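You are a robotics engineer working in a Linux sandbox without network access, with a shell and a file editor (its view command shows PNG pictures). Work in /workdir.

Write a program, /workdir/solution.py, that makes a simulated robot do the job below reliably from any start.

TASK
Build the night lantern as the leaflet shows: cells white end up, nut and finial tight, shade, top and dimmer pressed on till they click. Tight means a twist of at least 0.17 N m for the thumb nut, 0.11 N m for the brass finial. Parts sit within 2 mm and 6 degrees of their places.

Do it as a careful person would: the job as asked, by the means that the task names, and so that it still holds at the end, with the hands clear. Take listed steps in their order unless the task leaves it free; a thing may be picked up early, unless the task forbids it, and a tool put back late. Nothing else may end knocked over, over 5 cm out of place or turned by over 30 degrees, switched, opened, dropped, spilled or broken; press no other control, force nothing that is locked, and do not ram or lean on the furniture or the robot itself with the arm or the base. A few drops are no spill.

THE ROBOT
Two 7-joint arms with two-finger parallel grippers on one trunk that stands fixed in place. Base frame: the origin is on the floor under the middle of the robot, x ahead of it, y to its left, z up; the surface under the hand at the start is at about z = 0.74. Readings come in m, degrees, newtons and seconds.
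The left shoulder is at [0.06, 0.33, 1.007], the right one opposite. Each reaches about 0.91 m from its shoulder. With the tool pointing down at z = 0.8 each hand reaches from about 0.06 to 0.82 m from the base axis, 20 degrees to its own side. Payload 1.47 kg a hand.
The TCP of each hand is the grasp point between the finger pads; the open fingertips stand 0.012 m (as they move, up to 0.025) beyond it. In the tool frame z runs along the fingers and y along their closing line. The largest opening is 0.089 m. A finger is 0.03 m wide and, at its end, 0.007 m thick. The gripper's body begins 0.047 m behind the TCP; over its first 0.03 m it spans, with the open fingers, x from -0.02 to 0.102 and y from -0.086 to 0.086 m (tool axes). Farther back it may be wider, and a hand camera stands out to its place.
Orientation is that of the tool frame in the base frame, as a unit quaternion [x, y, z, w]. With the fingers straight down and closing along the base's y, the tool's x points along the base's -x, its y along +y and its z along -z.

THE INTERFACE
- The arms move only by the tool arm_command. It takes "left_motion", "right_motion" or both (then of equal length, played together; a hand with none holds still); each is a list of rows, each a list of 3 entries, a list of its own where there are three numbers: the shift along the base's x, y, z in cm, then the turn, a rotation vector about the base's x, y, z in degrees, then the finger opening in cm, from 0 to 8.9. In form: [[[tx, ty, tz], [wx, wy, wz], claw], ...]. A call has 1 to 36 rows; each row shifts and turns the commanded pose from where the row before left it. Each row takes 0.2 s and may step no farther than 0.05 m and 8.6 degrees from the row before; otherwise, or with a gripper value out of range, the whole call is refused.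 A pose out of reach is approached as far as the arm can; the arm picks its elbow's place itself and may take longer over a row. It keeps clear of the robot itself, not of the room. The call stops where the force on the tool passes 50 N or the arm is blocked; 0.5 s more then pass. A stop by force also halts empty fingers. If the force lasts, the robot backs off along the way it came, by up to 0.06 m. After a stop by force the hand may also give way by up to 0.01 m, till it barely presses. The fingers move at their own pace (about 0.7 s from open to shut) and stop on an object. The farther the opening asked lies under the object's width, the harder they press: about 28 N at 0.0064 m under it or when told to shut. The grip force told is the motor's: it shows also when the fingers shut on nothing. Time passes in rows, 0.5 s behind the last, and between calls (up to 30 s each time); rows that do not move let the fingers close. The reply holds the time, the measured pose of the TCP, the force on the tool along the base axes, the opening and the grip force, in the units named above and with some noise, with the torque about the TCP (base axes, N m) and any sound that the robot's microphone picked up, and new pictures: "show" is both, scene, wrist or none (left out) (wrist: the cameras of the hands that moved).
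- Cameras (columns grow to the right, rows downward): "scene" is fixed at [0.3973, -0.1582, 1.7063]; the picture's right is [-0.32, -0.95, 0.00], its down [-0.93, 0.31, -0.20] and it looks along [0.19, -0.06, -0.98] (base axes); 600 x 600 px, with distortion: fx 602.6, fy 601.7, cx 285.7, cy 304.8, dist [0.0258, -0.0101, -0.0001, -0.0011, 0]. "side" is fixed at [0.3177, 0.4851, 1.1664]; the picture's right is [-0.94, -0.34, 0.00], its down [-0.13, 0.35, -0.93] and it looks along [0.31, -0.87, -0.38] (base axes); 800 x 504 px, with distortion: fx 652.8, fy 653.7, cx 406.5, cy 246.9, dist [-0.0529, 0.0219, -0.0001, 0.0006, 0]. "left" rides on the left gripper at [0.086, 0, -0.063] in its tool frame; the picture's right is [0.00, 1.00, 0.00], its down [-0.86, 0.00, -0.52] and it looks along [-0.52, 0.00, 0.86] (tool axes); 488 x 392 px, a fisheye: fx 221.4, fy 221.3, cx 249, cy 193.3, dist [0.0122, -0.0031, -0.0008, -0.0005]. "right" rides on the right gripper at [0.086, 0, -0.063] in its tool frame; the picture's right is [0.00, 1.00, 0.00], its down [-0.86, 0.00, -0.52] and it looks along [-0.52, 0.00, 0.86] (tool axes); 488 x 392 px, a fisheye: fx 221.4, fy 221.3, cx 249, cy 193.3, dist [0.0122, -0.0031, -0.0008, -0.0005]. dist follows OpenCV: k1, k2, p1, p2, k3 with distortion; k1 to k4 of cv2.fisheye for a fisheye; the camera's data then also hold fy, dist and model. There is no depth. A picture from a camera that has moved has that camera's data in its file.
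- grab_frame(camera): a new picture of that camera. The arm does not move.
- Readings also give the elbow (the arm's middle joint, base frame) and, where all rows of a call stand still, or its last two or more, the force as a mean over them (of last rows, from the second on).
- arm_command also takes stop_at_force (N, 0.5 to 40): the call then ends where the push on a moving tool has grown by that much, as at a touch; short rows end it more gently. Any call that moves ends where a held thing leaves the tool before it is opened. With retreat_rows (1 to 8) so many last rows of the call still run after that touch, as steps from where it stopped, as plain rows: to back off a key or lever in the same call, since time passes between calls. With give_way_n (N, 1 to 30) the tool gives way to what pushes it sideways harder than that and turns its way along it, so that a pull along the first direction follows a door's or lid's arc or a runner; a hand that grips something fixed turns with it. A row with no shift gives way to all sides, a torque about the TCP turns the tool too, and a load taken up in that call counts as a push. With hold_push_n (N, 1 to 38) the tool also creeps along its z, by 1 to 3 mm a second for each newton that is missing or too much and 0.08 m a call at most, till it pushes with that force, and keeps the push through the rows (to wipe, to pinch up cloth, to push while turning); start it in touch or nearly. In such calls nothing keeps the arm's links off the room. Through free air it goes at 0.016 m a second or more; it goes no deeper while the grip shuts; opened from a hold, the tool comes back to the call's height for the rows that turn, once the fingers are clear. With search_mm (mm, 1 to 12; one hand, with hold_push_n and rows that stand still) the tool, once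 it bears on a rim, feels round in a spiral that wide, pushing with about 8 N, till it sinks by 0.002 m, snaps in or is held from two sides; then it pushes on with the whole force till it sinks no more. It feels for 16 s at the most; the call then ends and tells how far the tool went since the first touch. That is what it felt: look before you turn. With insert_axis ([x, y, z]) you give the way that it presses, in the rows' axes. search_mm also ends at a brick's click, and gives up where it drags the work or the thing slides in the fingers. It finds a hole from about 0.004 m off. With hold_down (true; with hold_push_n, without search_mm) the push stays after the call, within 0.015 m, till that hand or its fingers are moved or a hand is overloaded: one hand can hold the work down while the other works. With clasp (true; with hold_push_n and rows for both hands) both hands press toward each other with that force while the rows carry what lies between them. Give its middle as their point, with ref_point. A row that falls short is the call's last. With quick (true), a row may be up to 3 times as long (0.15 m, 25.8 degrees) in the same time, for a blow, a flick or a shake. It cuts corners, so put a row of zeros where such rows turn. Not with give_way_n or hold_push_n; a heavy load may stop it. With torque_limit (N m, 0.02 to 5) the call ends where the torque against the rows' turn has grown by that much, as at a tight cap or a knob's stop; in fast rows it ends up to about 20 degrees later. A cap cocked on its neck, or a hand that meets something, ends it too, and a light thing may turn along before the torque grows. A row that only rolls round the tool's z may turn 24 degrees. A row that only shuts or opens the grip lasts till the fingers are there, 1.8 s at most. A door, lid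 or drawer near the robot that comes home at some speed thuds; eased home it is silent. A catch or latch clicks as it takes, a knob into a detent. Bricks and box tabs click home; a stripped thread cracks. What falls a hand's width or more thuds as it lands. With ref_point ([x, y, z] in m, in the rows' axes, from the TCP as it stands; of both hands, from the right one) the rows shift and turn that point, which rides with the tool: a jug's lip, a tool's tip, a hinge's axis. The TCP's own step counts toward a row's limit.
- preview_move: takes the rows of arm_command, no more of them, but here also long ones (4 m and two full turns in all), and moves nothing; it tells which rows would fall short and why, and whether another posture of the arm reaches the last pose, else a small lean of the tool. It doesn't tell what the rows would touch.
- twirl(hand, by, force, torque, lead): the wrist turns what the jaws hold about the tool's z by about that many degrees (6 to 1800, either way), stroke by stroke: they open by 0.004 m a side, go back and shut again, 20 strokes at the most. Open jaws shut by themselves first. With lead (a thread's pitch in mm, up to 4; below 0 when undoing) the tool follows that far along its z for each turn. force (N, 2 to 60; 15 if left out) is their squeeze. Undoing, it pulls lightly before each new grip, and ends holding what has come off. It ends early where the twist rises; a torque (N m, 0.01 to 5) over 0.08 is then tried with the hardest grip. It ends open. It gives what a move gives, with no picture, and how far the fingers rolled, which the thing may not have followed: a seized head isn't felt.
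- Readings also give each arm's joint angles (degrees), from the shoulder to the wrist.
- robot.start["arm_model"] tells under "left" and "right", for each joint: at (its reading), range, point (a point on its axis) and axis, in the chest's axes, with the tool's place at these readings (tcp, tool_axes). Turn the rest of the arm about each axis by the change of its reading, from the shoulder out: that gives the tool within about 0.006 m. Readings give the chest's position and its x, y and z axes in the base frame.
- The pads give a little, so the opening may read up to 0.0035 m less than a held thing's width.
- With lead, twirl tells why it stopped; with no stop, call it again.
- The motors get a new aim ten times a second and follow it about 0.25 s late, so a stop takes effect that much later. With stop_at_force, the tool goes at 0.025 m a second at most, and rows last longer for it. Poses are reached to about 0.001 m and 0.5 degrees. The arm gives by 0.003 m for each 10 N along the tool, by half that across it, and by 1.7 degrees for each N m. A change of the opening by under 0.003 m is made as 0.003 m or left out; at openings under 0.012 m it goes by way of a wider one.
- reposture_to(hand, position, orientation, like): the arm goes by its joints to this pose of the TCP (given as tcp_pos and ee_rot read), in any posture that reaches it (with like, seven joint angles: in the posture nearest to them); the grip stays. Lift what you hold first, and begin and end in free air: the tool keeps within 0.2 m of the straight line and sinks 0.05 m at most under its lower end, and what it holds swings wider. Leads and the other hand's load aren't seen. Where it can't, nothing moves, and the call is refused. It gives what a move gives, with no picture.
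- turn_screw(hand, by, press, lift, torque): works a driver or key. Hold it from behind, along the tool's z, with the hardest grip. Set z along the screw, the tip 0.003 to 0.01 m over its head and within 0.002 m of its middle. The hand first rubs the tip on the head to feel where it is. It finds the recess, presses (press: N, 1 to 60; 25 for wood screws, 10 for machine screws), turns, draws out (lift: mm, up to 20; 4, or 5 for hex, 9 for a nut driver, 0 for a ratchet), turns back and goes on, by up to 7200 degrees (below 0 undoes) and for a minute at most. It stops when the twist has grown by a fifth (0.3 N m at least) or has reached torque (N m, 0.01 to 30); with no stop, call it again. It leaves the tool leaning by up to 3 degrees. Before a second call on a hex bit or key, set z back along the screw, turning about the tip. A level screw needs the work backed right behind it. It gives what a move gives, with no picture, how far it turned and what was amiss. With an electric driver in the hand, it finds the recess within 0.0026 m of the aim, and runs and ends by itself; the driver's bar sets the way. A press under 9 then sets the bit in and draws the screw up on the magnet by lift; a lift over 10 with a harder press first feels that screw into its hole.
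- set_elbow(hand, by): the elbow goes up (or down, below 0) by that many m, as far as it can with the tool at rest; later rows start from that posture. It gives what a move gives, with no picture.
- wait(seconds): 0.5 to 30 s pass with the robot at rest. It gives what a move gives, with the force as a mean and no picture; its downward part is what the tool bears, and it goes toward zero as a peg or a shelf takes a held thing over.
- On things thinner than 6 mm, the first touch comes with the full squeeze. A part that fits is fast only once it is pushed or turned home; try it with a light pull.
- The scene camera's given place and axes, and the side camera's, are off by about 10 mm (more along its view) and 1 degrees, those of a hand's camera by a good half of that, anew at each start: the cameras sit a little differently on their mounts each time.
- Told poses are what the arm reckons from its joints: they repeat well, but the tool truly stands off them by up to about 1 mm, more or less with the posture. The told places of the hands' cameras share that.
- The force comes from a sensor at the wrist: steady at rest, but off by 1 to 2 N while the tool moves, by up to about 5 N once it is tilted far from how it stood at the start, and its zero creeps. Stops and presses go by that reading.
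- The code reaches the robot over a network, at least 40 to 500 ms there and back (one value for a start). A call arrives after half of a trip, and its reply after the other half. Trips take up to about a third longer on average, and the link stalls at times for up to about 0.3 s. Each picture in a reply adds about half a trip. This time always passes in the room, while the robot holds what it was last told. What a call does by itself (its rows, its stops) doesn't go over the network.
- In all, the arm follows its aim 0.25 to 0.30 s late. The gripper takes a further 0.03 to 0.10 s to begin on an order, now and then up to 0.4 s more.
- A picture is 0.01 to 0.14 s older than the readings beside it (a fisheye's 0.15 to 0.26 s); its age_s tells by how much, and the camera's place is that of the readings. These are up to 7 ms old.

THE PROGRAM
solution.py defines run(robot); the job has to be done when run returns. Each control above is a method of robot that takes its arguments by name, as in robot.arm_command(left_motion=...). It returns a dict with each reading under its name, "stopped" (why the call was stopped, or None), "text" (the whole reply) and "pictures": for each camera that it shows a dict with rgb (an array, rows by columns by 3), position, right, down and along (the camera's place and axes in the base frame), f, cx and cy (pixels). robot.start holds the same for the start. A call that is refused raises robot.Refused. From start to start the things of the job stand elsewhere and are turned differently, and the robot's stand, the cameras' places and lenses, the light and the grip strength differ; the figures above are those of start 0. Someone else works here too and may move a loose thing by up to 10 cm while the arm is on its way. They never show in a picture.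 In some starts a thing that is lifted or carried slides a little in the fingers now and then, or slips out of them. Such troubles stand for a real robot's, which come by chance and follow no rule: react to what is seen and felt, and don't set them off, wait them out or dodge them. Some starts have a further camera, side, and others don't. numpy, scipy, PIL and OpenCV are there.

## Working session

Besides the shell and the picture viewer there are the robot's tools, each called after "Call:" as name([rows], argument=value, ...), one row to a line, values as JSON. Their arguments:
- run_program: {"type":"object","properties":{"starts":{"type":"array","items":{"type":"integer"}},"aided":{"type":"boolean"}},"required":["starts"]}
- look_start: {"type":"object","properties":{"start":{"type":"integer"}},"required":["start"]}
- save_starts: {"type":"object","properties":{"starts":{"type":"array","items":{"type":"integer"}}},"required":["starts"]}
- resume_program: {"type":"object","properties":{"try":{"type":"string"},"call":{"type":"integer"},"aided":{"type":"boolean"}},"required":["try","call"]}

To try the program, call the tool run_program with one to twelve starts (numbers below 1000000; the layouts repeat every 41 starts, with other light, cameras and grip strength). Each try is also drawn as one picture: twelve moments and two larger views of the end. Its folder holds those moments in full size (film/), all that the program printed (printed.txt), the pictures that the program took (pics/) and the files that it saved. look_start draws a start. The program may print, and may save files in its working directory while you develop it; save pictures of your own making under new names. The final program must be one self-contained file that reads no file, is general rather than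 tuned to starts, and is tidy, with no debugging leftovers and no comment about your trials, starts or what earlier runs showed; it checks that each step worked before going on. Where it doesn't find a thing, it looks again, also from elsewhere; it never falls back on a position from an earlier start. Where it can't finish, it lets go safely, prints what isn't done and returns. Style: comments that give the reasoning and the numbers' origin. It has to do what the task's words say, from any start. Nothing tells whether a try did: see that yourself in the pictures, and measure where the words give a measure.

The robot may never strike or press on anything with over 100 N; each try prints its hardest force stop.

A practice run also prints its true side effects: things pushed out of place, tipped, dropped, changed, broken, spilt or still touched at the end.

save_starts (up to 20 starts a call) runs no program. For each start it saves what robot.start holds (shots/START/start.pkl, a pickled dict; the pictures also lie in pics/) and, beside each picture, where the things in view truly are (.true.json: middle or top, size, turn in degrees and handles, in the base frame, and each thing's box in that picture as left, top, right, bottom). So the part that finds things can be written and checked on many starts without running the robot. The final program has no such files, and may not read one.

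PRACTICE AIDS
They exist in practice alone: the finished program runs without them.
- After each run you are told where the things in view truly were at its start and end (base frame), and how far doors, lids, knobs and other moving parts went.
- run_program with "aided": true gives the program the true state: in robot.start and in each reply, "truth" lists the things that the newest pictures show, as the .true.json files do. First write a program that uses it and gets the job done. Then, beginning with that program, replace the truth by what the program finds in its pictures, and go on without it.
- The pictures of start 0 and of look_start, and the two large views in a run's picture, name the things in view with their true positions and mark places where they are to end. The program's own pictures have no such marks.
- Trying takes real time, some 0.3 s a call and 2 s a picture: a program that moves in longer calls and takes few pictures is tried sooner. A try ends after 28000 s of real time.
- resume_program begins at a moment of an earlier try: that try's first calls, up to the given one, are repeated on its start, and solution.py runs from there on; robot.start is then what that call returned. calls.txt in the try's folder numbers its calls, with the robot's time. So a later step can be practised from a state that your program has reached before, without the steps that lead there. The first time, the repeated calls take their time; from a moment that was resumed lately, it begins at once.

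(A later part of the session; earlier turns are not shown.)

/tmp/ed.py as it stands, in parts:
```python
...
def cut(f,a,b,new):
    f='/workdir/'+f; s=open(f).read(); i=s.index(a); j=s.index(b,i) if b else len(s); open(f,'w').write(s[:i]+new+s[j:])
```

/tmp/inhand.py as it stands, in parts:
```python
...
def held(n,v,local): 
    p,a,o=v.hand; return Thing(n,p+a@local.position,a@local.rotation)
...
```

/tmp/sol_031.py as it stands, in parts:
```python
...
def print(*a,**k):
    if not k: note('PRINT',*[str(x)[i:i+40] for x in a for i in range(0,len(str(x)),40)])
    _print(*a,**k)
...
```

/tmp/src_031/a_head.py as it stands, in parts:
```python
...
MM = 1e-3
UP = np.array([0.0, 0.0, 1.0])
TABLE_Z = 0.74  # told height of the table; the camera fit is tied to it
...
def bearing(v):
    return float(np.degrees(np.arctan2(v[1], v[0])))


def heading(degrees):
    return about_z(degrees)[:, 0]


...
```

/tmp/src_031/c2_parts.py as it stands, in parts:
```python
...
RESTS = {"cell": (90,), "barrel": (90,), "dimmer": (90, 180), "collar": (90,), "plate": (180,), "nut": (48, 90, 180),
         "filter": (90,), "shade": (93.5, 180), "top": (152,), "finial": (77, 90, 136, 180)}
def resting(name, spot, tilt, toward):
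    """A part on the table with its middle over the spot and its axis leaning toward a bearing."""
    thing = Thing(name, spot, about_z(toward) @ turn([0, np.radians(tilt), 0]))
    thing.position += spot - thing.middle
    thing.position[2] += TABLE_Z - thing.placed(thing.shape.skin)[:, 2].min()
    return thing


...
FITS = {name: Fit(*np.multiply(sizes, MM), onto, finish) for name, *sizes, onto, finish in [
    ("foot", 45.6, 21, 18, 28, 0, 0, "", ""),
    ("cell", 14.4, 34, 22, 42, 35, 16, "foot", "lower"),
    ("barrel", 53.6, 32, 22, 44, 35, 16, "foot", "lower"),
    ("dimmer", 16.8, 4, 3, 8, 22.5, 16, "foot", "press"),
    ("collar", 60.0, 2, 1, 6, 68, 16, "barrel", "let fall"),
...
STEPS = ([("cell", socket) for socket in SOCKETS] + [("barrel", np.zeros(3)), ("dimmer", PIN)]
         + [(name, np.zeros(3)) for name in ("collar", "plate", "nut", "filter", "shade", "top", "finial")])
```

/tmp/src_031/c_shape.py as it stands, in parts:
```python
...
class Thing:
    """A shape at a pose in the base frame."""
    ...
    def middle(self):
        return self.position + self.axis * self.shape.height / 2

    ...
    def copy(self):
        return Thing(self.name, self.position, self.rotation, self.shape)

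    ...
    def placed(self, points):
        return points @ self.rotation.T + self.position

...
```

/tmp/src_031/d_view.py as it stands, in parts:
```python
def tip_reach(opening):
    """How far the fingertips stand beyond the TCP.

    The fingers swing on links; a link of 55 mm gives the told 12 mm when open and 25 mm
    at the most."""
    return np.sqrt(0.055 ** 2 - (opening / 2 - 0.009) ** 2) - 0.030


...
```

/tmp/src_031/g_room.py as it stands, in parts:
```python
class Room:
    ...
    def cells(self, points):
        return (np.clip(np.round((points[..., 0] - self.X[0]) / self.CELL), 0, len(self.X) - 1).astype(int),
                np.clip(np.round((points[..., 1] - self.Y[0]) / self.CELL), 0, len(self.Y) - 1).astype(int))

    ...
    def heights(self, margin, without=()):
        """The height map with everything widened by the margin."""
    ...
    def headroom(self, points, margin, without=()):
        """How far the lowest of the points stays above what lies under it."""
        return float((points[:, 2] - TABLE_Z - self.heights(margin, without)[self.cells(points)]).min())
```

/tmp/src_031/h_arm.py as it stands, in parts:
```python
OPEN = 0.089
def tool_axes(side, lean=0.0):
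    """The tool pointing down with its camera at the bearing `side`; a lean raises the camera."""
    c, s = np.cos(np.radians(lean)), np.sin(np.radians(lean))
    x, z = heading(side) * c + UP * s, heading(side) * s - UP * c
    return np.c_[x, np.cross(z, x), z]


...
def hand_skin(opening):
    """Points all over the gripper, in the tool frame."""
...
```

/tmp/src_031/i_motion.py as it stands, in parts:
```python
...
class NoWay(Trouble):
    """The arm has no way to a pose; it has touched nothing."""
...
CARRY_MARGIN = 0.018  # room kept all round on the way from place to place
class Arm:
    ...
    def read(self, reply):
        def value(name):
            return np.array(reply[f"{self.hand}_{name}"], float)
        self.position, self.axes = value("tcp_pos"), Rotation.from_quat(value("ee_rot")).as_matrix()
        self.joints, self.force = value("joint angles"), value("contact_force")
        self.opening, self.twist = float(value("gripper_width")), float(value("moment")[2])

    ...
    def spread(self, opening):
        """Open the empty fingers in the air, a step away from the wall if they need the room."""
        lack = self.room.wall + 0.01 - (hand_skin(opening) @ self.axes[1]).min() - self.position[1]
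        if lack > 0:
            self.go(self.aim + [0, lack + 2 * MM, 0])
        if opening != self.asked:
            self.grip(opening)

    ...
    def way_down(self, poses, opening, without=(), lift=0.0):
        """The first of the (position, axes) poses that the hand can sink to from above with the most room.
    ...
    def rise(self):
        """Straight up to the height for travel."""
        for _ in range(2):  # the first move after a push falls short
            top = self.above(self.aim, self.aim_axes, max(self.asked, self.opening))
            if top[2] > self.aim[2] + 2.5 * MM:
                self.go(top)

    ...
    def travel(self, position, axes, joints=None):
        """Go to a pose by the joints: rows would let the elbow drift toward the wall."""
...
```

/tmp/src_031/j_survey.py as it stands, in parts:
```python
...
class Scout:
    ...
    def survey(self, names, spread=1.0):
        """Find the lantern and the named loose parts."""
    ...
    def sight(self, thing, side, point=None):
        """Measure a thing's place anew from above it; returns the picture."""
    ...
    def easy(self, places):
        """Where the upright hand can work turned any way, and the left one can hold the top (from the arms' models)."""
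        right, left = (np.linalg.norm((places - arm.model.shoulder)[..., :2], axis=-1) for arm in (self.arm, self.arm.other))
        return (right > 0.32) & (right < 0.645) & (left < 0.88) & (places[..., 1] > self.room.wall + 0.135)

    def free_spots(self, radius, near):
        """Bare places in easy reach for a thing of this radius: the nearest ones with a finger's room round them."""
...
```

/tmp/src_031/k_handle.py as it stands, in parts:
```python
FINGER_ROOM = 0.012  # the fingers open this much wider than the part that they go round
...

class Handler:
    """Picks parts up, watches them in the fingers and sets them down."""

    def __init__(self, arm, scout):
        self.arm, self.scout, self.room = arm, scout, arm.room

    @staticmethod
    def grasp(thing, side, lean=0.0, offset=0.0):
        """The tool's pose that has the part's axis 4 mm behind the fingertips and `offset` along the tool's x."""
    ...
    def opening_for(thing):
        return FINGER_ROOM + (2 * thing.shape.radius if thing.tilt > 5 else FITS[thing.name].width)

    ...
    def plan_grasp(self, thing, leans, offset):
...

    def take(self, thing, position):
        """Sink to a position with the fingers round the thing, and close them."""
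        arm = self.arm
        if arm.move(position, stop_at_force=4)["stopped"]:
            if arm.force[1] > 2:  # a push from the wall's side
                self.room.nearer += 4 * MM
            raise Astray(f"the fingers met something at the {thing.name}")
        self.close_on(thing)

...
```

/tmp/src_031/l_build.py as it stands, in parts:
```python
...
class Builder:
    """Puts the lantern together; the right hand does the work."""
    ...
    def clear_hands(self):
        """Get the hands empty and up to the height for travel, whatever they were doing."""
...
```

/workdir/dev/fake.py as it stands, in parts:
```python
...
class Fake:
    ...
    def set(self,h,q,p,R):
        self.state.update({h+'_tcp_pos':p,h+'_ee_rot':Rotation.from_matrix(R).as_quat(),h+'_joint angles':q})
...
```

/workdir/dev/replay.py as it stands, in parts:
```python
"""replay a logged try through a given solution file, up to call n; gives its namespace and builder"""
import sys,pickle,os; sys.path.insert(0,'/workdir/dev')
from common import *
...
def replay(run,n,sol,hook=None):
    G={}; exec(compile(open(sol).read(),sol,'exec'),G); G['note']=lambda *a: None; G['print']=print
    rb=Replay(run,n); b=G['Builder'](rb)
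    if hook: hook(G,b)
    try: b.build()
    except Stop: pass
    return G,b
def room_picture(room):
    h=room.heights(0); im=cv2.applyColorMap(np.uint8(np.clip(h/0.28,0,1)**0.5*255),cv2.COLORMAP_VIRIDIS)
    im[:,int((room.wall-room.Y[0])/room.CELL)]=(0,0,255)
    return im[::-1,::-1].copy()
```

```bash
cd /workdir; export OMP_NUM_THREADS=1 OPENBLAS_NUM_THREADS=1; cat > /tmp/r1.py <<'E'
import sys; sys.path.insert(0,'/workdir/dev')
from replay import *
s,n=sys.argv[1],int(sys.argv[2])
def hook(G,b):
    G['Builder'].enter=G['Builder'].enter
G,b=replay(f'031_start{s}',n,'/tmp/sol_031.py')
room=b.room
pickle.dump(dict(clutter=room.clutter,wall=room.wall,front=room.front,things=[(t.name,t.position,t.rotation,t in b.scout.lantern) for t in room.things],joints=b.arm.joints,left=b.helper.arm.joints,tallest=room.tallest),open(f'/tmp/stuck_{s}.pkl','wb'))
cv2.imwrite(f'/workdir/view/stuck_{s}.png',cv2.resize(room_picture(room)[100:,150:],None,fx=2,fy=2,interpolation=cv2.INTER_NEAREST))
for t in room.things: print(t.name,(t.middle*1000).round(),round(t.tilt),round(G['bearing'](t.axis)))
E
for s in 91 94 89; do wc -l runs/031_start$s/calls.txt; done; grep -n "examine cell" runs/031_start9[14]/notes.txt runs/031_start89/notes.txt | cut -c1-80
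(python3 /tmp/r1.py 91 181 > /tmp/o91.txt 2>&1 &) ; python3 /tmp/r1.py 94 161 > /tmp/o94.txt 2>&1; python3 /tmp/r1.py 89 127 > /tmp/o89.txt 2>&1; sleep 5; cat /tmp/o91.txt /tmp/o94.txt /tmp/o89.txt
```

```text
180 runs/031_start91/calls.txt
160 runs/031_start94/calls.txt
126 runs/031_start89/calls.txt
runs/031_start91/notes.txt:17:70 162 examine cell [ 800.33 -221.18  747.2 ] 90.0
runs/031_start91/notes.txt:21:78 182 examine cell [ 796.51 -184.1   785.81] 63.6
runs/031_start91/notes.txt:25:86 199 examine cell [ 679.08 -231.42  747.2 ] 90.0
runs/031_start91/notes.txt:61:164 377 examine cell [801.46 -92.8  765.19] 73.89 
runs/031_start91/notes.txt:65:171 398 examine cell [ 802.33 -158.94  747.2 ] 90.
runs/031_start91/notes.txt:69:179 416 examine cell [ 678.88 -230.91  747.2 ] 90.
runs/031_start94/notes.txt:17:69 182 examine cell [ 814.82 -212.88  782.96] 97.3
runs/031_start94/notes.txt:21:76 200 examine cell [ 810.07 -194.85  747.2 ] 90.0
runs/031_start94/notes.txt:25:84 223 examine cell [ 611.13 -225.37  747.2 ] 90.0
runs/031_start94/notes.txt:34:111 286 examine cell [ 649.95 -249.3   747.2 ] 90.
runs/031_start94/notes.txt:48:144 379 examine cell [ 823.05 -128.72  777.26] 112
runs/031_start94/notes.txt:52:152 400 examine cell [ 821.67 -129.08  784.05] 111
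runs/031_start94/notes.txt:56:159 419 examine cell [ 650.19 -249.43  747.2 ] 90.
runs/031_start89/notes.txt:17:67 150 examine cell [ 860.71 -191.02  787.02] 107.
runs/031_start89/notes.txt:21:74 166 examine cell [ 860.55 -236.88  787.59] 105.
runs/031_start89/notes.txt:25:81 188 examine cell [ 263.57 -240.96  748.8 ] 92.5
runs/031_start89/notes.txt:39:111 266 examine cell [ 864.85 -176.91  763.61] 25.
runs/031_start89/notes.txt:43:118 283 examine cell [ 846.84 -105.97  786.32] 25.
runs/031_start89/notes.txt:47:125 304 examine cell [ 263.78 -241.03  748.93] 90.
cell: the cell slipped out of the fingers
cell: the hand cannot get at the cell
cell: the hand cannot get at the cell
cell: the hand cannot get at the cell
cell: the hand cannot get at the cell
cell: the hand cannot get at the cell
cell: the hand cannot get at the cell
foot [ 569. -212.  784.] 0 0
cell [ 581. -212.  781.] 0 0
cell [ 562. -202.  781.] 0 0
barrel [564. -34. 766.] 0 0
dimmer [ 470. -207.  747.] 0 0
collar [ 370. -125.  746.] 0 0
plate [466.  48. 747.] 0 0
nut [ 459. -283.  748.] 0 0
filter [ 675. -278.  757.] 0 0
shade [ 604. -406.  766.] 0 0
top [ 492. -490.  753.] 0 0
finial [ 560. -337.  754.] 0 0
cell [ 679. -231.  747.] 90 172
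cell: the cell slipped out of the fingers
cell: the hand cannot get at the cell
cell: the hand cannot get at the cell
cell: the hand cannot get at the cell
cell: the hand cannot get at the cell
foot [ 540. -262.  784.] 0 0
cell [587. -90. 765.] 0 0
cell [601.  18. 765.] 0 0
barrel [655. -60. 766.] 0 0
dimmer [ 656. -437.  747.] 0 0
collar [677.  72. 746.] 0 0
plate [ 727. -211.  747.] 0 0
nut [ 648. -208.  748.] 0 0
filter [ 712. -399.  757.] 0 0
shade [ 396. -346.  766.] 0 0
top [ 459. -423.  753.] 0 0
finial [527. -73. 754.] 0 0
cell [ 650. -249.  747.] 90 54
cell: the cell slipped out of the fingers
cell: the hand cannot get at the cell
cell: the hand cannot get at the cell
cell: the hand cannot get at the cell
cell: the hand cannot get at the cell
foot [ 525. -178.  784.] 0 0
cell [692. -70. 765.] 0 0
cell [ 581. -418.  765.] 0 0
barrel [627. -21. 766.] 0 0
dimmer [ 451. -484.  747.] 0 0
collar [510.  54. 746.] 0 0
plate [ 656. -252.  747.] 0 0
nut [ 655. -359.  748.] 0 0
filter [ 570. -349.  757.] 0 0
shade [ 757. -142.  766.] 0 0
top [ 658. -477.  753.] 0 0
finial [ 514. -334.  754.] 0 0
cell [ 264. -241.  749.] 90 -79
```

```bash
cd /workdir; python3 -c "
import cv2,numpy as np
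ims=[cv2.imread(f'view/stuck_{s}.png') for s in (91,94,89)]
cv2.imwrite('view/a.png',cv2.resize(np.hstack(ims),None,fx=0.66,fy=0.66,interpolation=cv2.INTER_AREA))"
```

```text
(no output)
```

View /workdir/view/a.png

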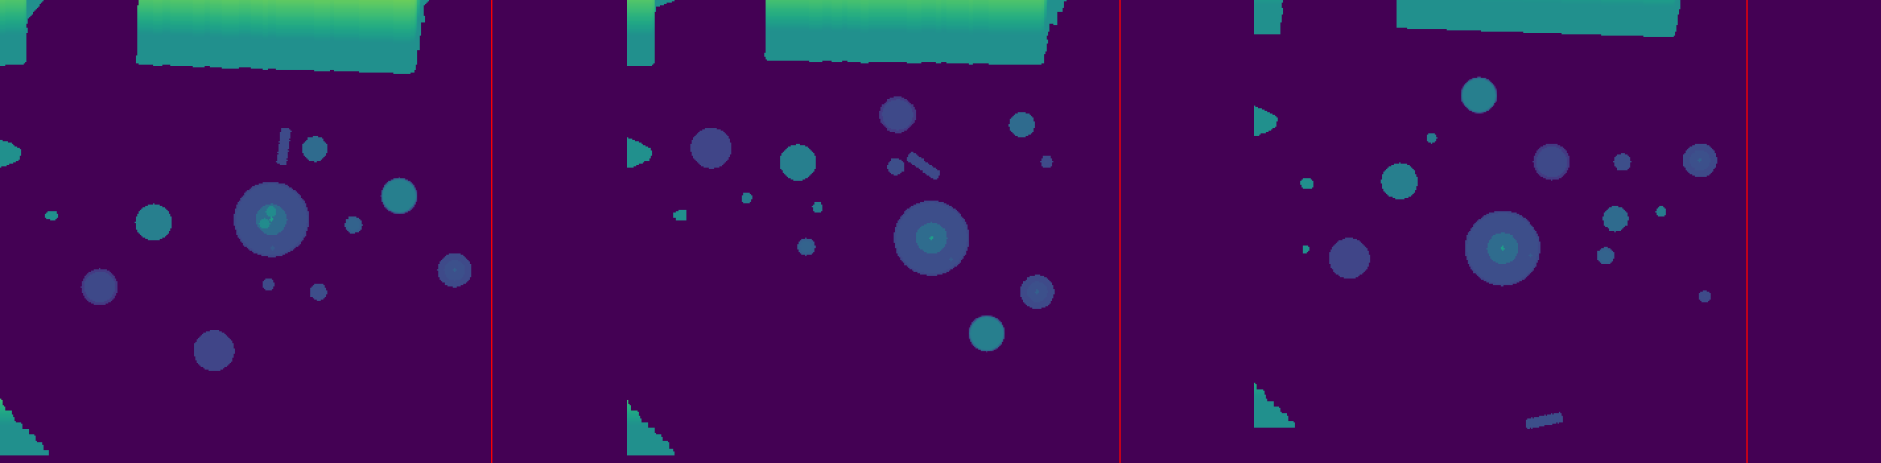

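```bash
cd /workdir; cat src/d_view.py | sed -n 1,181p; cat dev/lib.py
```

```text
def tip_reach(opening):
    """How far the fingertips stand beyond the TCP.

    The fingers swing on links; a link of 55 mm gives the told 12 mm when open and 25 mm
    at the most."""
    return np.sqrt(0.055 ** 2 - (opening / 2 - 0.009) ** 2) - 0.030


def finger_boxes(opening):
    """The fingers as boxes (low corner, high corner) in the tool frame."""
    half, tip = opening / 2, tip_reach(opening)
    one_side = [((-0.015, half, tip - 0.045), (0.015, half + 0.007, tip)),  # pad
                ((-0.015, half, tip - 0.062), (0.015, half + 0.013, tip - 0.008)),  # its back
                ((-0.018, half, -0.075), (0.018, half + 0.030, tip - 0.045))]  # links
    boxes = np.array(one_side)
    mirrored = boxes * [1, -1, 1]
    mirrored[:, :, 1] = mirrored[:, ::-1, 1].copy()
    return np.concatenate([boxes, mirrored])


MAT = np.array([70.0, 90.0, 58.0])  # the mat's red, green and blue where it is well lit
SHADED_MAT = np.array([18.0, 24.0, 12.5])  # and under the arm, where only the room's warmer light gets
# The parts' colours, as shares of red, green and blue. Any grey counts as white, dark grey as black too.
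TINTS = {"white": (0.35, 0.345, 0.305), "blue": (0.18, 0.24, 0.58), "green": (0.21, 0.57, 0.22),
         "brass": (0.52, 0.38, 0.10), "black": (0.35, 0.345, 0.305)}
EDGE_HALF = 0.035  # slope of the tone, per pixel, at which an edge counts half
ACROSS = np.array([heading(45 * k)[:2] for k in range(4)])  # ways across an edge in a picture


def saturate(slope):
    return slope / (slope + EDGE_HALF)


class View:
    """A picture with its camera.

    `mount` is the camera's error as shift and turn in its own axes. All views of one
    camera share the array, so that they follow when it is fitted anew. `hand` is the tool's
    (position, axes, opening) for a camera that rides on a gripper."""

    def __init__(self, picture, mount, hand=None):
        self.picture, self.mount, self.hand = picture, mount, hand
        self.told_position = np.array(picture["position"], float)
        self.told_axes = np.array([picture["right"], picture["down"], picture["along"]], float).T
        self.fisheye = picture.get("model") == "fisheye"
        self.focal = np.array([picture["f"], picture.get("fy", picture["f"])])
        self.centre = np.array([picture["cx"], picture["cy"]])
        self.dist = np.array(picture.get("dist", np.zeros(5)), float)
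        self.rgb = np.asarray(picture["rgb"], np.float32)
        # Edges are taken relative to the brightness round them, so that one in the hand's
        # shadow counts like one in the light; the offset keeps dark grain from counting.
        self.tone = cv2.GaussianBlur(self.rgb, (0, 0), 0.6) + 25

    @property
    def eye(self):
        return self.told_position + self.told_axes @ self.mount[:3]

    @property
    def axes(self):
        return self.told_axes @ turn(self.mount[3:])

    def pixels(self, points):
        c = (points - self.eye) @ self.axes
        k = self.dist
        if self.fisheye:
            r = np.hypot(c[..., 0], c[..., 1]) + 1e-12
            t = np.arctan2(r, c[..., 2])
            bent = t * np.polyval([k[3], k[2], k[1], k[0], 1], t * t)
            flat = c[..., :2] * (bent / r)[..., None]
        else:
            x, y = (c[..., i] / np.maximum(c[..., 2], 1e-3) for i in (0, 1))
            r2 = np.minimum(x * x + y * y, 1.0)
            radial = np.polyval([k[4], k[1], k[0], 1], r2)
            flat = np.stack([x * radial + 2 * k[2] * x * y + k[3] * (r2 + 2 * x * x),
                             y * radial + k[2] * (r2 + 2 * y * y) + 2 * k[3] * x * y], -1)
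        return flat * self.focal + self.centre

    def rays(self, pixels):
        pixels = np.asarray(pixels, float).reshape(-1, 1, 2)
        matrix = np.array([[self.focal[0], 0, self.centre[0]], [0, self.focal[1], self.centre[1]], [0, 0, 1]])
        undistort = cv2.fisheye.undistortPoints if self.fisheye else cv2.undistortPoints
        flat = undistort(pixels, matrix, self.dist).reshape(-1, 2)
        return np.c_[flat, np.ones(len(flat))] @ self.axes.T

    def on_plane(self, pixels, z):
        """Where the rays through the pixels meet the level plane at height z."""
        rays = self.rays(pixels)
        return self.eye + rays * ((z - self.eye[2]) / np.minimum(rays[:, 2], -1e-3))[:, None]

    def in_frame(self, pixels, margin=4):
        rows, columns = self.rgb.shape[:2]
        inside = (pixels > margin).all(-1) & (pixels < [columns - 1 - margin, rows - 1 - margin]).all(-1)
        if self.fisheye:  # the image circle is as wide as the picture
            inside &= np.linalg.norm(pixels - self.centre, axis=-1) < columns / 2 - 8 - margin
        return inside

    def behind_hand(self, points, margin=1.0 * MM):
        """Which points the camera's own gripper hides."""
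        if self.hand is None:
            return np.zeros(len(points), bool)
        position, axes, opening = self.hand
        boxes = np.concatenate([finger_boxes(opening), [((-0.04, -0.06, -0.2), (0.02, 0.06, -0.043))]])
        start = (self.eye - position) @ axes
        ray = ((points - self.eye) @ axes)[:, None] + 1e-12
        a, b = (boxes[:, 0] - margin - start) / ray, (boxes[:, 1] + margin - start) / ray
        enter, leave = np.minimum(a, b).max(-1), np.maximum(a, b).min(-1)
        return ((enter < leave) & (enter < 1) & (leave > 0)).any(1)

    def shows(self, points, things=()):
        """Which points are in the picture and hidden neither by the hand nor by the things."""
        seen = self.in_frame(self.pixels(points)) & ~self.behind_hand(points)
        for thing in things:
            seen[seen] = ~thing.hides(points[seen], self.eye)
        return seen

    def scale_at(self, point):
        """Metres to a pixel."""
        return np.linalg.norm(point - self.eye) / self.focal[0]

    def sample(self, image, pixels, mode=cv2.INTER_LINEAR):
        grid = pixels.reshape(len(pixels), -1, 2).astype(np.float32)
        values = cv2.remap(image, grid, None, mode, borderMode=cv2.BORDER_REPLICATE)
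        return values.reshape(pixels.shape[:-1] + image.shape[2:])

    def contrast(self, pixels, across):
        """The strength of an edge at the pixels: the tone's slope across it, less that along it."""
        def slope(way):
            ahead, behind = self.sample(self.tone, pixels + 0.8 * way), self.sample(self.tone, pixels - 0.8 * way)
            return saturate(np.linalg.norm((ahead - behind) / (0.8 * (ahead + behind)), axis=-1))
        return slope(across) - slope(across[..., ::-1] * [-1, 1])

    @cached_property
    def edge_maps(self):
        """The contrast all over the picture for each way across, blurred to suit a grid of 2 mm."""
        pixels = np.indices(self.rgb.shape[1::-1]).T
        return [cv2.GaussianBlur(self.contrast(pixels, way), (0, 0), 1.2) * self.clear for way in ACROSS]

    @cached_property
    def clear(self):
        """The part of the picture that shows the room, not the hand or the lens's rim."""
        rows, columns = self.rgb.shape[:2]
        pixels = np.stack(np.meshgrid(np.arange(1.5, columns, 4), np.arange(1.5, rows, 4)), -1)
        hidden = self.behind_hand(self.eye + self.rays(pixels), margin=3 * MM).reshape(pixels.shape[:2])
        return cv2.resize(np.float32(self.in_frame(pixels) & ~hidden), (columns, rows))

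    @cached_property
    def colours(self):
        """The picture with the light's colour and strength taken out, as the mat shows them."""
        rgb = cv2.GaussianBlur(self.rgb, (0, 0), 0.8)
        red, green, blue = cv2.split(rgb)
        mat = rgb[(green > 1.12 * red) & (green > 1.15 * blue) & (green > 15)]
        lit = mat[mat[:, 1] >= np.median(mat[:, 1])] if len(mat) > 100 else MAT[None]
        return rgb * np.float32(MAT / np.median(lit, axis=0))

    @cached_property
    def trust(self):
        """How much each pixel's colour counts: little in the arm's shadow, where grain drowns it."""
        light = cv2.dilate(cv2.blur(self.colours[..., 1], (7, 7)), np.ones((21, 21), np.uint8)) / MAT[1]
        return np.float32(np.clip(light, 0.4, 1) ** 2 * self.clear)

    @cached_property
    def mat(self):
        """Where the picture surely shows the mat: within 0.07 rad of its hue, and not too dark to tell."""
        hue, light = unit(self.colours), self.colours[..., 1]
        lit = (hue @ unit(MAT) > np.cos(0.06)) & (light > 20)
        shaded = (hue @ unit(SHADED_MAT) > np.cos(0.07)) & (light > 14) & (light < 45)
        return np.float32(lit | shaded) * self.clear

    @cached_property
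    def tints(self):
        """For each pixel and tint, how far its colour has gone from the mat's toward that tint (0 to 1)."""
        mat = MAT / MAT.sum()
        away = (self.colours + 10 * mat) / (self.colours.sum(-1, keepdims=True) + 10) - mat  # dark grain counts as mat
        ways = np.array(list(TINTS.values())) - mat
        share = away @ ways.T / (ways ** 2).sum(1)
        tints = np.float32(np.clip(2 * share - 0.4, 0, 1) * (unit(away) @ unit(ways).T > 0.85))
        tints[..., -1] *= np.clip((140 - self.colours[..., 1]) / 40, 0, 1)  # the dimmer is no brighter than 105
        return tints


import sys,glob; sys.path.insert(0,'/workdir/dev')
from common import *
for _f in sorted(glob.glob('/workdir/src/*.py'),key=lambda f:f.split('/')[-1].replace('c2','cz')):
    exec(compile(open(_f).read(),_f,'exec'))
np.set_printoptions(precision=2,suppress=True,linewidth=200)
NAME={'lantern foot':'foot','green cell':'cell','battery barrel':'barrel','brass collar':'collar','light plate':'plate','amber filter':'filter','thumb nut':'nut','lantern shade':'shade','lantern top':'top','brass finial':'finial','dimmer cap':'dimmer'}
def things_of(T): return [Thing(NAME[t['name']],[*t['centre'][:2],0.74],about_z(t['yaw'])) for t in T if t['name'] in NAME]
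def true_wall(s): return [t for t in truth(s) if t['name'] in('anchor winch','foremast')][0]['centre'][1]-0.665
def hand_of(r,h): return (np.array(r[h+'_tcp_pos']),Rotation.from_quat(r[h+'_ee_rot']).as_matrix(),r[h+'_gripper_width'])
def room_picture(room):
    h=room.heights(0); im=cv2.applyColorMap(np.uint8(np.clip(h/0.28,0,1)**0.5*255),cv2.COLORMAP_VIRIDIS)
    im[:,int((room.wall-room.Y[0])/room.CELL)]=(0,0,255)
    return im[::-1,::-1].copy()
class FakeRobot:
    class Refused(Exception): pass
    def __init__(self,s): self.start=start(s)
SURVEYS=sorted(glob.glob('/workdir/runs/01[456]_start*'))
def load_views(run,limit=None,mount=None):
    st,log=pickle.load(open(run+'/log.pkl','rb')); mount=np.zeros(6) if mount is None else mount
    views=[View(r['pictures']['right'],mount,hand_of(r,'right')) for n,kw,r in log if not isinstance(r,str) and r.get('pictures') and 'right' in r['pictures']]
    return int(run.split('start')[-1]),st,views[:limit],mount
def note(*a): pass
```

```bash
cd /workdir; export OMP_NUM_THREADS=1 OPENBLAS_NUM_THREADS=1; ls shots | wc -l; cat > /tmp/g1.py <<'E'
import sys; sys.path.insert(0,'/workdir/dev')
from fake import *
import collections
def world(s,k):
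    rb=Fake(s); b=rb.b=Builder(rb); b.clear_hands(); b.scout.survey(b.to_do)
    room=b.room; foot=b.scout.foot
    if not b.scout.easy(foot.position):
        room.things.remove(foot); foot.position=next(b.scout.free_spots(0.056,foot.position)); room.things.append(foot)
    return b
def stage(b,k,T0):
    room,foot=b.room,b.scout.foot
    loose=[t for t in T0 if t.name!='foot']; lantern=[foot]
    for name,at in STEPS[:k+1]:
        t=next(t for t in loose if t.name==name); loose.remove(t); origin=t.position
        lantern.append(Thing(name,foot.placed(at*MM+UP*FITS[name].seat)))
    lantern.pop(); b.scout.lantern=lantern; room.things=lantern+loose; room.tallest=0.055; b.done=k
    return origin
def free(room,t):
    pts=t.placed(t.shape.faces); pts=np.vstack([pts,t.placed(t.shape.skin)])
    h=room.heights(0)[room.cells(pts)]
    return not ((h>0)&(pts[:,2]-TABLE_Z<h)).any() and pts[:,1].min()>room.wall+0.013 and t.middle[0]>0.25
def cases(s,n,rng):
    b=world(s,0); T0=list(b.room.things)
    for _ in range(n):
        k=rng.integers(12); o=stage(b,k,T0); name=STEPS[k][0]
        for _ in range(50):
            spot=o+(b.scout.foot.position-o)*rng.uniform(0,1)+np.r_[rng.normal(0,0.03,2),0]
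            tilt=rng.choice(RESTS[name]); tw=rng.uniform(0,360)
            t=resting(name,spot,tilt,tw)
            if free(b.room,t): break
        else: continue
        if 70<tilt<100:
            way=heading(tw+rng.choice([90,-90]))
            for _ in range(int(rng.exponential(0.08)/0.002)):
                t.position+=way*0.002
                if not free(b.room,t): t.position-=way*0.002; break
        b.room.things.append(t)
        yield b,t
def tryall(h,t,cands,room_=0.012):
    for lean in sorted(set(c[1] for c in cands),key=abs):
        poses=[]
        for side,l,along in cands:
            if l==lean:
                u=t.copy(); u.position=u.position+u.axis*along; poses.append(h.grasp(u,side,l))
        try: h.arm.way_down(poses,h.opening_for(t)-0.012+room_,[t],0.075); return True
        except NoWay: pass
    return False
if __name__=='__main__':
  rng=np.random.default_rng(int(sys.argv[1])); C=collections.Counter()
  for s in sys.argv[2:]:
    for b,t in cases(int(s),25,rng):
        h=b.handler; C['all']+=1; C['all',t.name]+=1
        try: h.plan_grasp(t,(-35, 60, -25, 50, -15, 35, 0, 15),0); continue
        except NoWay: pass
        C['blocked']+=1; C['blocked',t.name]+=1
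        a=bearing(t.axis); f=FITS[t.name]; mid=t.shape.height/2-f.tips-0.004; H=t.shape.height
        al=[mid,mid+H*0.35,mid-H*0.35] if H>0.03 else [0]
        r1=tryall(h,t,[(a+fl,l,x) for fl in (0,180) for l in (0,20,-20,35,-35,50) for x in al])
        r2=r1 or tryall(h,t,[(a+fl,l,x) for fl in (0,180) for l in (0,20,-20,35,-35,50) for x in al],0.006)
        r4=r2 or tryall(h,t,[(a+fl+d,l,x) for d in (25,-25,90) for fl in (0,180) for l in (0,20,-20,35,-35,50) for x in [mid]],0.02)
        keep=b.room.things; b.room.things=b.scout.lantern+[t]
        try: h.plan_grasp(t,(-35, 60, -25, 50, -15, 35, 0, 15),0); r3=True
        except NoWay: r3=False
        b.room.things=keep
        C['wider']+=r1; C['narrow']+=r2; C['noloose']+=r3; C['either']+=r1 or r3; C['skew']+=r4; C['any']+=r4 or r3
        print(s,t.name,round(t.tilt),round(a),(t.middle*1000).round(),'wall',round((t.middle[1]-b.room.wall)*1000),'foot',round(np.linalg.norm((t.middle-b.scout.foot.position)[:2])*1000),r1,r2,r4,r3,flush=True)
  print(sorted(C.items(),key=str))
E
(timeout 500 python3 /tmp/g1.py 1 0 1 2 3 4 5 > /tmp/g1a.txt 2>&1 &); timeout 500 python3 /tmp/g1.py 2 7 8 9 10 11 12 > /tmp/g1b.txt 2>&1; sleep 10; cat /tmp/g1a.txt /tmp/g1b.txt
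```

```text
30
0 top 152 175 [ 718. -300.  753.] wall 247 foot 108 True True True False
0 shade 93 100 [ 546. -328.  765.] wall 219 foot 90 True True True False
0 barrel 90 -53 [ 460. -247.  767.] wall 300 foot 155 True True True True
0 nut 48 -58 [ 557. -331.  751.] wall 216 foot 84 False False True False
0 top 152 106 [ 698. -271.  753.] wall 276 foot 84 False False False False
0 cell 90 -142 [ 753. -259.  747.] wall 288 foot 139 True True True True
0 top 152 -81 [ 799. -327.  753.] wall 220 foot 194 False False True False
1 cell 90 33 [280. 157. 747.] wall 654 foot 472 False False False False
1 cell 90 -138 [ 539. -155.  747.] wall 342 foot 69 False False False False
1 collar 90 90 [691.  36. 770.] wall 533 foot 282 True True True False
1 dimmer 90 132 [ 680. -231.  748.] wall 266 foot 113 False False False True
1 cell 90 98 [713.  74. 747.] wall 571 foot 325 False False True False
1 top 152 -172 [ 752. -423.  753.] wall 74 foot 276 False False True False
1 collar 90 57 [699.  25. 770.] wall 522 foot 276 True True True False
2 nut 90 118 [ 700. -306.  752.] wall 241 foot 74 False False True False
2 collar 90 -96 [ 868. -153.  770.] wall 394 foot 208 False False True False
2 cell 90 153 [ 635. -296.  747.] wall 251 foot 74 False False True False
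2 cell 90 47 [ 706. -299.  747.] wall 248 foot 71 False False False False
2 collar 90 77 [770.   3. 770.] wall 550 foot 255 True True True False
2 barrel 90 -46 [816. -66. 767.] wall 481 foot 219 False False False False
2 collar 90 30 [780. -78. 770.] wall 469 foot 188 True True True False
2 shade 93 -28 [830. -23. 765.] wall 524 foot 261 True True True False
2 cell 90 -72 [ 546. -185.  747.] wall 362 foot 140 False False True True
2 cell 90 -143 [ 639. -182.  747.] wall 365 foot 66 False False True False
2 shade 93 -70 [ 747. -193.  765.] wall 354 foot 82 True True True False
2 cell 90 -72 [ 713. -143.  747.] wall 404 foot 99 False True True True
3 nut 90 -146 [ 464. -266.  752.] wall 231 foot 70 False False True False
3 cell 90 26 [477.  62. 747.] wall 559 foot 373 False False False True
3 cell 90 -179 [ 473. -247.  747.] wall 250 foot 77 True True True False
3 cell 90 2 [398.  67. 747.] wall 564 foot 394 True True True True
3 finial 136 -174 [ 627. -331.  756.] wall 166 foot 111 True True True False
4 barrel 90 -87 [ 769. -276.  767.] wall 321 foot 170 False False True False
4 nut 48 -153 [ 530. -373.  751.] wall 224 foot 118 False False True True
4 dimmer 90 -13 [ 580. -547.  748.] wall 50 foot 270 False False True False
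4 collar 90 163 [679. -94. 770.] wall 503 foot 200 False False True False
4 collar 90 -62 [ 749. -103.  770.] wall 494 foot 231 True True True False
4 collar 90 -137 [ 651. -223.  770.] wall 374 foot 76 False False False True
4 cell 90 -152 [ 545. -234.  747.] wall 363 foot 70 False False False False
5 shade 93 -97 [ 251. -214.  765.] wall 283 foot 327 False False True False
5 collar 90 140 [621. -56. 770.] wall 441 foot 117 False False True False
5 cell 90 21 [ 492. -168.  747.] wall 329 foot 82 True True True False
5 dimmer 90 113 [ 524. -220.  748.] wall 277 foot 75 False False False False
5 cell 90 -160 [607. -94. 747.] wall 403 foot 78 True True True False
[('all', 150), ('any', 36), ('blocked', 43), ('either', 22), ('narrow', 17), ('noloose', 9), ('skew', 33), ('wider', 16), (('all', 'barrel'), 13), (('all', 'cell'), 43), (('all', 'collar'), 17), (('all', 'dimmer'), 10), (('all', 'filter'), 6), (('all', 'finial'), 9), (('all', 'nut'), 14), (('all', 'plate'), 12), (('all', 'shade'), 13), (('all', 'top'), 13), (('blocked', 'barrel'), 3), (('blocked', 'cell'), 15), (('blocked', 'collar'), 9), (('blocked', 'dimmer'), 3), (('blocked', 'finial'), 1), (('blocked', 'nut'), 4), (('blocked', 'shade'), 4), (('blocked', 'top'), 4)]
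7 cell 90 146 [ 566. -249.  747.] wall 298 foot 81 True True True False
7 filter 90 36 [ 526. -260.  759.] wall 287 foot 82 True True True False
7 finial 90 -12 [ 506. -259.  752.] wall 288 foot 83 False False True False
7 collar 90 5 [ 489. -105.  770.] wall 442 foot 81 True True True False
7 barrel 90 -13 [649.  77. 767.] wall 624 foot 283 True True True False
8 finial 90 85 [ 399. -222.  752.] wall 325 foot 89 True True True False
8 nut 48 102 [ 538. -132.  751.] wall 415 foot 82 False False True False
8 filter 90 85 [ 344. -257.  759.] wall 290 foot 153 False False True False
8 cell 90 -172 [ 630. -204.  747.] wall 343 foot 178 True True True True
9 cell 90 122 [ 408. -112.  747.] wall 435 foot 190 False False True True
9 dimmer 90 71 [ 417. -123.  748.] wall 424 foot 177 False False True True
9 cell 90 151 [ 479. -193.  747.] wall 354 foot 92 False False True True
9 top 152 -131 [ 535. -476.  753.] wall 71 foot 264 True True True False
10 cell 90 33 [475. 149. 747.] wall 646 foot 308 False False False False
10 dimmer 90 57 [ 636. -240.  748.] wall 257 foot 116 False False False True
10 cell 90 -67 [558. -30. 747.] wall 467 foot 114 False False False True
10 cell 90 55 [585. -45. 747.] wall 452 foot 100 False False False True
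10 collar 90 172 [ 658. -210.  770.] wall 287 foot 111 False False True True
10 cell 90 124 [ 447. -242.  747.] wall 255 foot 157 False False False True
10 cell 90 6 [578. -77. 747.] wall 420 foot 68 False False False False
10 dimmer 90 175 [ 564. -210.  748.] wall 287 foot 66 False False True False
10 cell 90 -71 [ 444. -149.  747.] wall 348 foot 125 True True True True
11 dimmer 90 -159 [ 609. -175.  748.] wall 322 foot 68 False False False False
11 cell 90 109 [432. -88. 747.] wall 409 foot 172 True True True True
11 cell 90 93 [ 438. -101.  747.] wall 396 foot 165 True True True True
11 cell 90 65 [496. -73. 747.] wall 424 foot 113 False False False True
11 dimmer 90 72 [ 699. -213.  748.] wall 284 foot 143 False False True True
11 cell 90 -115 [534. -91. 747.] wall 406 foot 71 False False True False
12 filter 90 79 [ 600. -317.  759.] wall 230 foot 81 True True True False
12 filter 90 45 [ 840. -508.  759.] wall 39 foot 387 False False False False
12 collar 90 -26 [ 634. -113.  770.] wall 434 foot 176 False False True False
12 cell 90 179 [516. -92. 747.] wall 455 foot 172 True True True True
[('all', 150), ('any', 28), ('blocked', 32), ('either', 22), ('narrow', 12), ('noloose', 15), ('skew', 23), ('wider', 12), (('all', 'barrel'), 12), (('all', 'cell'), 33), (('all', 'collar'), 19), (('all', 'dimmer'), 16), (('all', 'filter'), 10), (('all', 'finial'), 13), (('all', 'nut'), 12), (('all', 'plate'), 11), (('all', 'shade'), 11), (('all', 'top'), 13), (('blocked', 'barrel'), 1), (('blocked', 'cell'), 15), (('blocked', 'collar'), 3), (('blocked', 'dimmer'), 5), (('blocked', 'filter'), 4), (('blocked', 'finial'), 2), (('blocked', 'nut'), 1), (('blocked', 'top'), 1)]
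```

```bash
cd /workdir; export OMP_NUM_THREADS=1 OPENBLAS_NUM_THREADS=1; cat /tmp/ed.py; grep -n "plan_grasp\|\.pick(\|\.grasp(\|opening_for\|\.take(\|close_on" src/*.py dev/fake.py dev/x*.py | grep -v "^src/k_handle" | cut -c1-170
```

```text
def sub(f,a,b,n=1):
    f='/workdir/'+f; s=open(f).read(); assert a in s,(f,a); open(f,'w').write(s.replace(a,b,n))
def cut(f,a,b,new):
    f='/workdir/'+f; s=open(f).read(); i=s.index(a); j=s.index(b,i) if b else len(s); open(f,'w').write(s[:i]+new+s[j:])
src/l_build.py:106:        poses = [Handler.grasp(part, side, offset=shift) for side, shift in stances]
src/l_build.py:186:        self.handler.take(part, Handler.grasp(part, side, offset=offset)[0])
src/l_build.py:225:                handler.plan_grasp(part, (0,), offset)
src/l_build.py:229:                return handler.pick(part, offset=offset)
src/l_build.py:356:        arm.go(*Handler.grasp(part, arm.side))
src/l_build.py:360:            arm.go(*Handler.grasp(part, arm.side))
src/l_build.py:362:        self.handler.close_on(part)
dev/x6.py:11:            h.pick(part)
```

```bash
cd /workdir; export OMP_NUM_THREADS=1 OPENBLAS_NUM_THREADS=1; cat > /tmp/e1.py <<'E'
exec(open('/tmp/ed.py').read())
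cut('src/k_handle.py','class Handler:','    def take(self','''def pinch(thing, point, width, side, lean, offset=0.0):
    """The tool's pose that has a point of the thing 4 mm behind the fingertips and `offset` along the tool's x."""
    axes = tool_axes(side, lean)
    sine, cosine = np.abs(axes[2, [0, 2]])
    floor = max(TABLE_Z, thing.placed(thing.shape.skin)[:, 2].min())
    room = point[2] - floor - 0.002 - 0.004 * cosine  # the fingers stay 2 mm off what it rests on
    if lean:  # they take a low part near their low corner
        offset = -np.sign(lean) * np.clip(0.015 - room / sine, 0, 0.011)
    lift = max(0, (0.015 - abs(offset)) * sine - room)
    return point + UP * lift - axes @ [offset, 0, tip_reach(width) - 0.004], axes


def grasp(thing, side, lean=0.0, offset=0.0):
    """The tool's pose for holding a part where it is meant to be held."""
    fit = FITS[thing.name]
    return pinch(thing, thing.placed(UP * (fit.tips + 0.004)), fit.width, side, lean, offset)


class Handler:
    """Picks parts up, watches them in the fingers and sets them down."""

    def __init__(self, arm, scout):
        self.arm, self.scout, self.room = arm, scout, arm.room

    def has_room(self, thing):
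        """Whether the upright hand would fit round a standing part."""
        skin, poses = hand_skin(FITS[thing.name].width + FINGER_ROOM), (grasp(thing, side) for side in range(0, 360, 30))
        return any(self.room.headroom(skin @ axes.T + position, 0.012) >= 0 for position, axes in poses)

    def grips(self, thing, leans=(0,), offset=0.0):
        """The widths and poses with which a part can be taken where it is meant to be held."""
        for lean in leans:
            sides = self.arm.sides()
            if 5 < thing.tilt < 175:  # across its axis, and so that leaning the other way raises it
                sides = [bearing(thing.axis) + 180 * (lean > 0)]
            yield 2 * thing.shape.radius if thing.tilt > 5 else FITS[thing.name].width, [grasp(thing, side, lean, offset) for side in sides]

    @staticmethod
    def rough_grips(thing):
        """The same for taking it anyhow: by its sides or its ends, off its middle, a little askew."""
        for skew, quarter in product((0, 20, -20), (0, 2, 1, 3)):
            side = bearing(thing.axis) + 90 * quarter + skew
            length, width, _ = np.ptp(thing.placed(thing.shape.skin) @ tool_axes(side), axis=0)
            aside = heading(side) * max(0.009, 0.35 * length)  # the fingers, 30 mm wide, still cover a third of it
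            if width + FINGER_ROOM < OPEN:
                yield width, [pinch(thing, thing.middle + way * aside, width, side, lean)
                              for lean in (0, 20, -20, 35, -35, 50) for way in (0, 1, -1)]

    def plan_grasp(self, thing, grips):
        """The first grip that the hand can get down to: opening, position, axes, the place above and the joints there."""
        for width, poses in grips:
            with suppress(NoWay):
                i, top, joints = self.arm.way_down(poses, width + FINGER_ROOM, [thing], self.room.tallest + CARRY_MARGIN + 2 * MM)
                return width + FINGER_ROOM, *poses[i], top, joints
        raise NoWay(f"the hand cannot get at the {thing.name}")

    def can_take(self, thing, grips):
        with suppress(NoWay):
            return bool(self.plan_grasp(thing, grips))
        return False

    def pick(self, thing, grips, **options):
        arm = self.arm
        opening, _, axes, _, _ = self.plan_grasp(thing, grips(thing, **options))
        arm.spread(opening)
        self.scout.sight(thing, bearing(axes[:, 0]))
        opening, position, axes, top, joints = self.plan_grasp(thing, grips(thing, **options))
        arm.spread(opening)
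        arm.travel(top, axes, joints)
        self.take(thing, position)
        arm.rise()

''')
E
python3 /tmp/e1.py; sed -i 's/Handler\.grasp(/grasp(/' src/l_build.py
cat > /tmp/g2.py <<'E'
import sys; sys.path.insert(0,'/tmp')
from g1 import *
rng=np.random.default_rng(int(sys.argv[1])); C=collections.Counter()
for s in sys.argv[2:]:
    for b,t in cases(int(s),25,rng):
        h=b.handler; C['all']+=1; t0=time.process_time()
        if h.can_take(t,h.grips(t,(-35, 60, -25, 50, -15, 35, 0, 15))): continue
        C['blocked']+=1
        if h.can_take(t,h.rough_grips(t)): continue
        C['rough blocked']+=1; t1=time.process_time()
        keep=b.room.things; b.room.things=b.scout.lantern+[t]
        r3=h.can_take(t,h.rough_grips(t)); C['noloose']+=r3
        b.room.things=keep
        print(s,t.name,b.done,round(t.tilt),round(bearing(t.axis)),(t.middle*1000).round(),'wall',round((t.middle[1]-b.room.wall)*1000),'foot',round(np.linalg.norm((t.middle-b.scout.foot.position)[:2])*1000),r3,round(t1-t0,1),flush=True)
print(sorted(C.items(),key=str))
E
(timeout 500 python3 /tmp/g2.py 1 0 1 2 3 4 5 > /tmp/g1a.txt 2>&1 &); timeout 500 python3 /tmp/g2.py 2 7 8 9 10 11 12 > /tmp/g1b.txt 2>&1; sleep 10; cat /tmp/g1a.txt /tmp/g1b.txt
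```

```text
[('all', 150), ('blocked', 43)]
10 cell 2 90 124 [ 447. -242.  747.] wall 255 foot 157 True 0.1
12 filter 8 90 45 [ 840. -508.  759.] wall 39 foot 387 False 0.1
[('all', 150), ('blocked', 32), ('noloose', 1), ('rough blocked', 2)]
```

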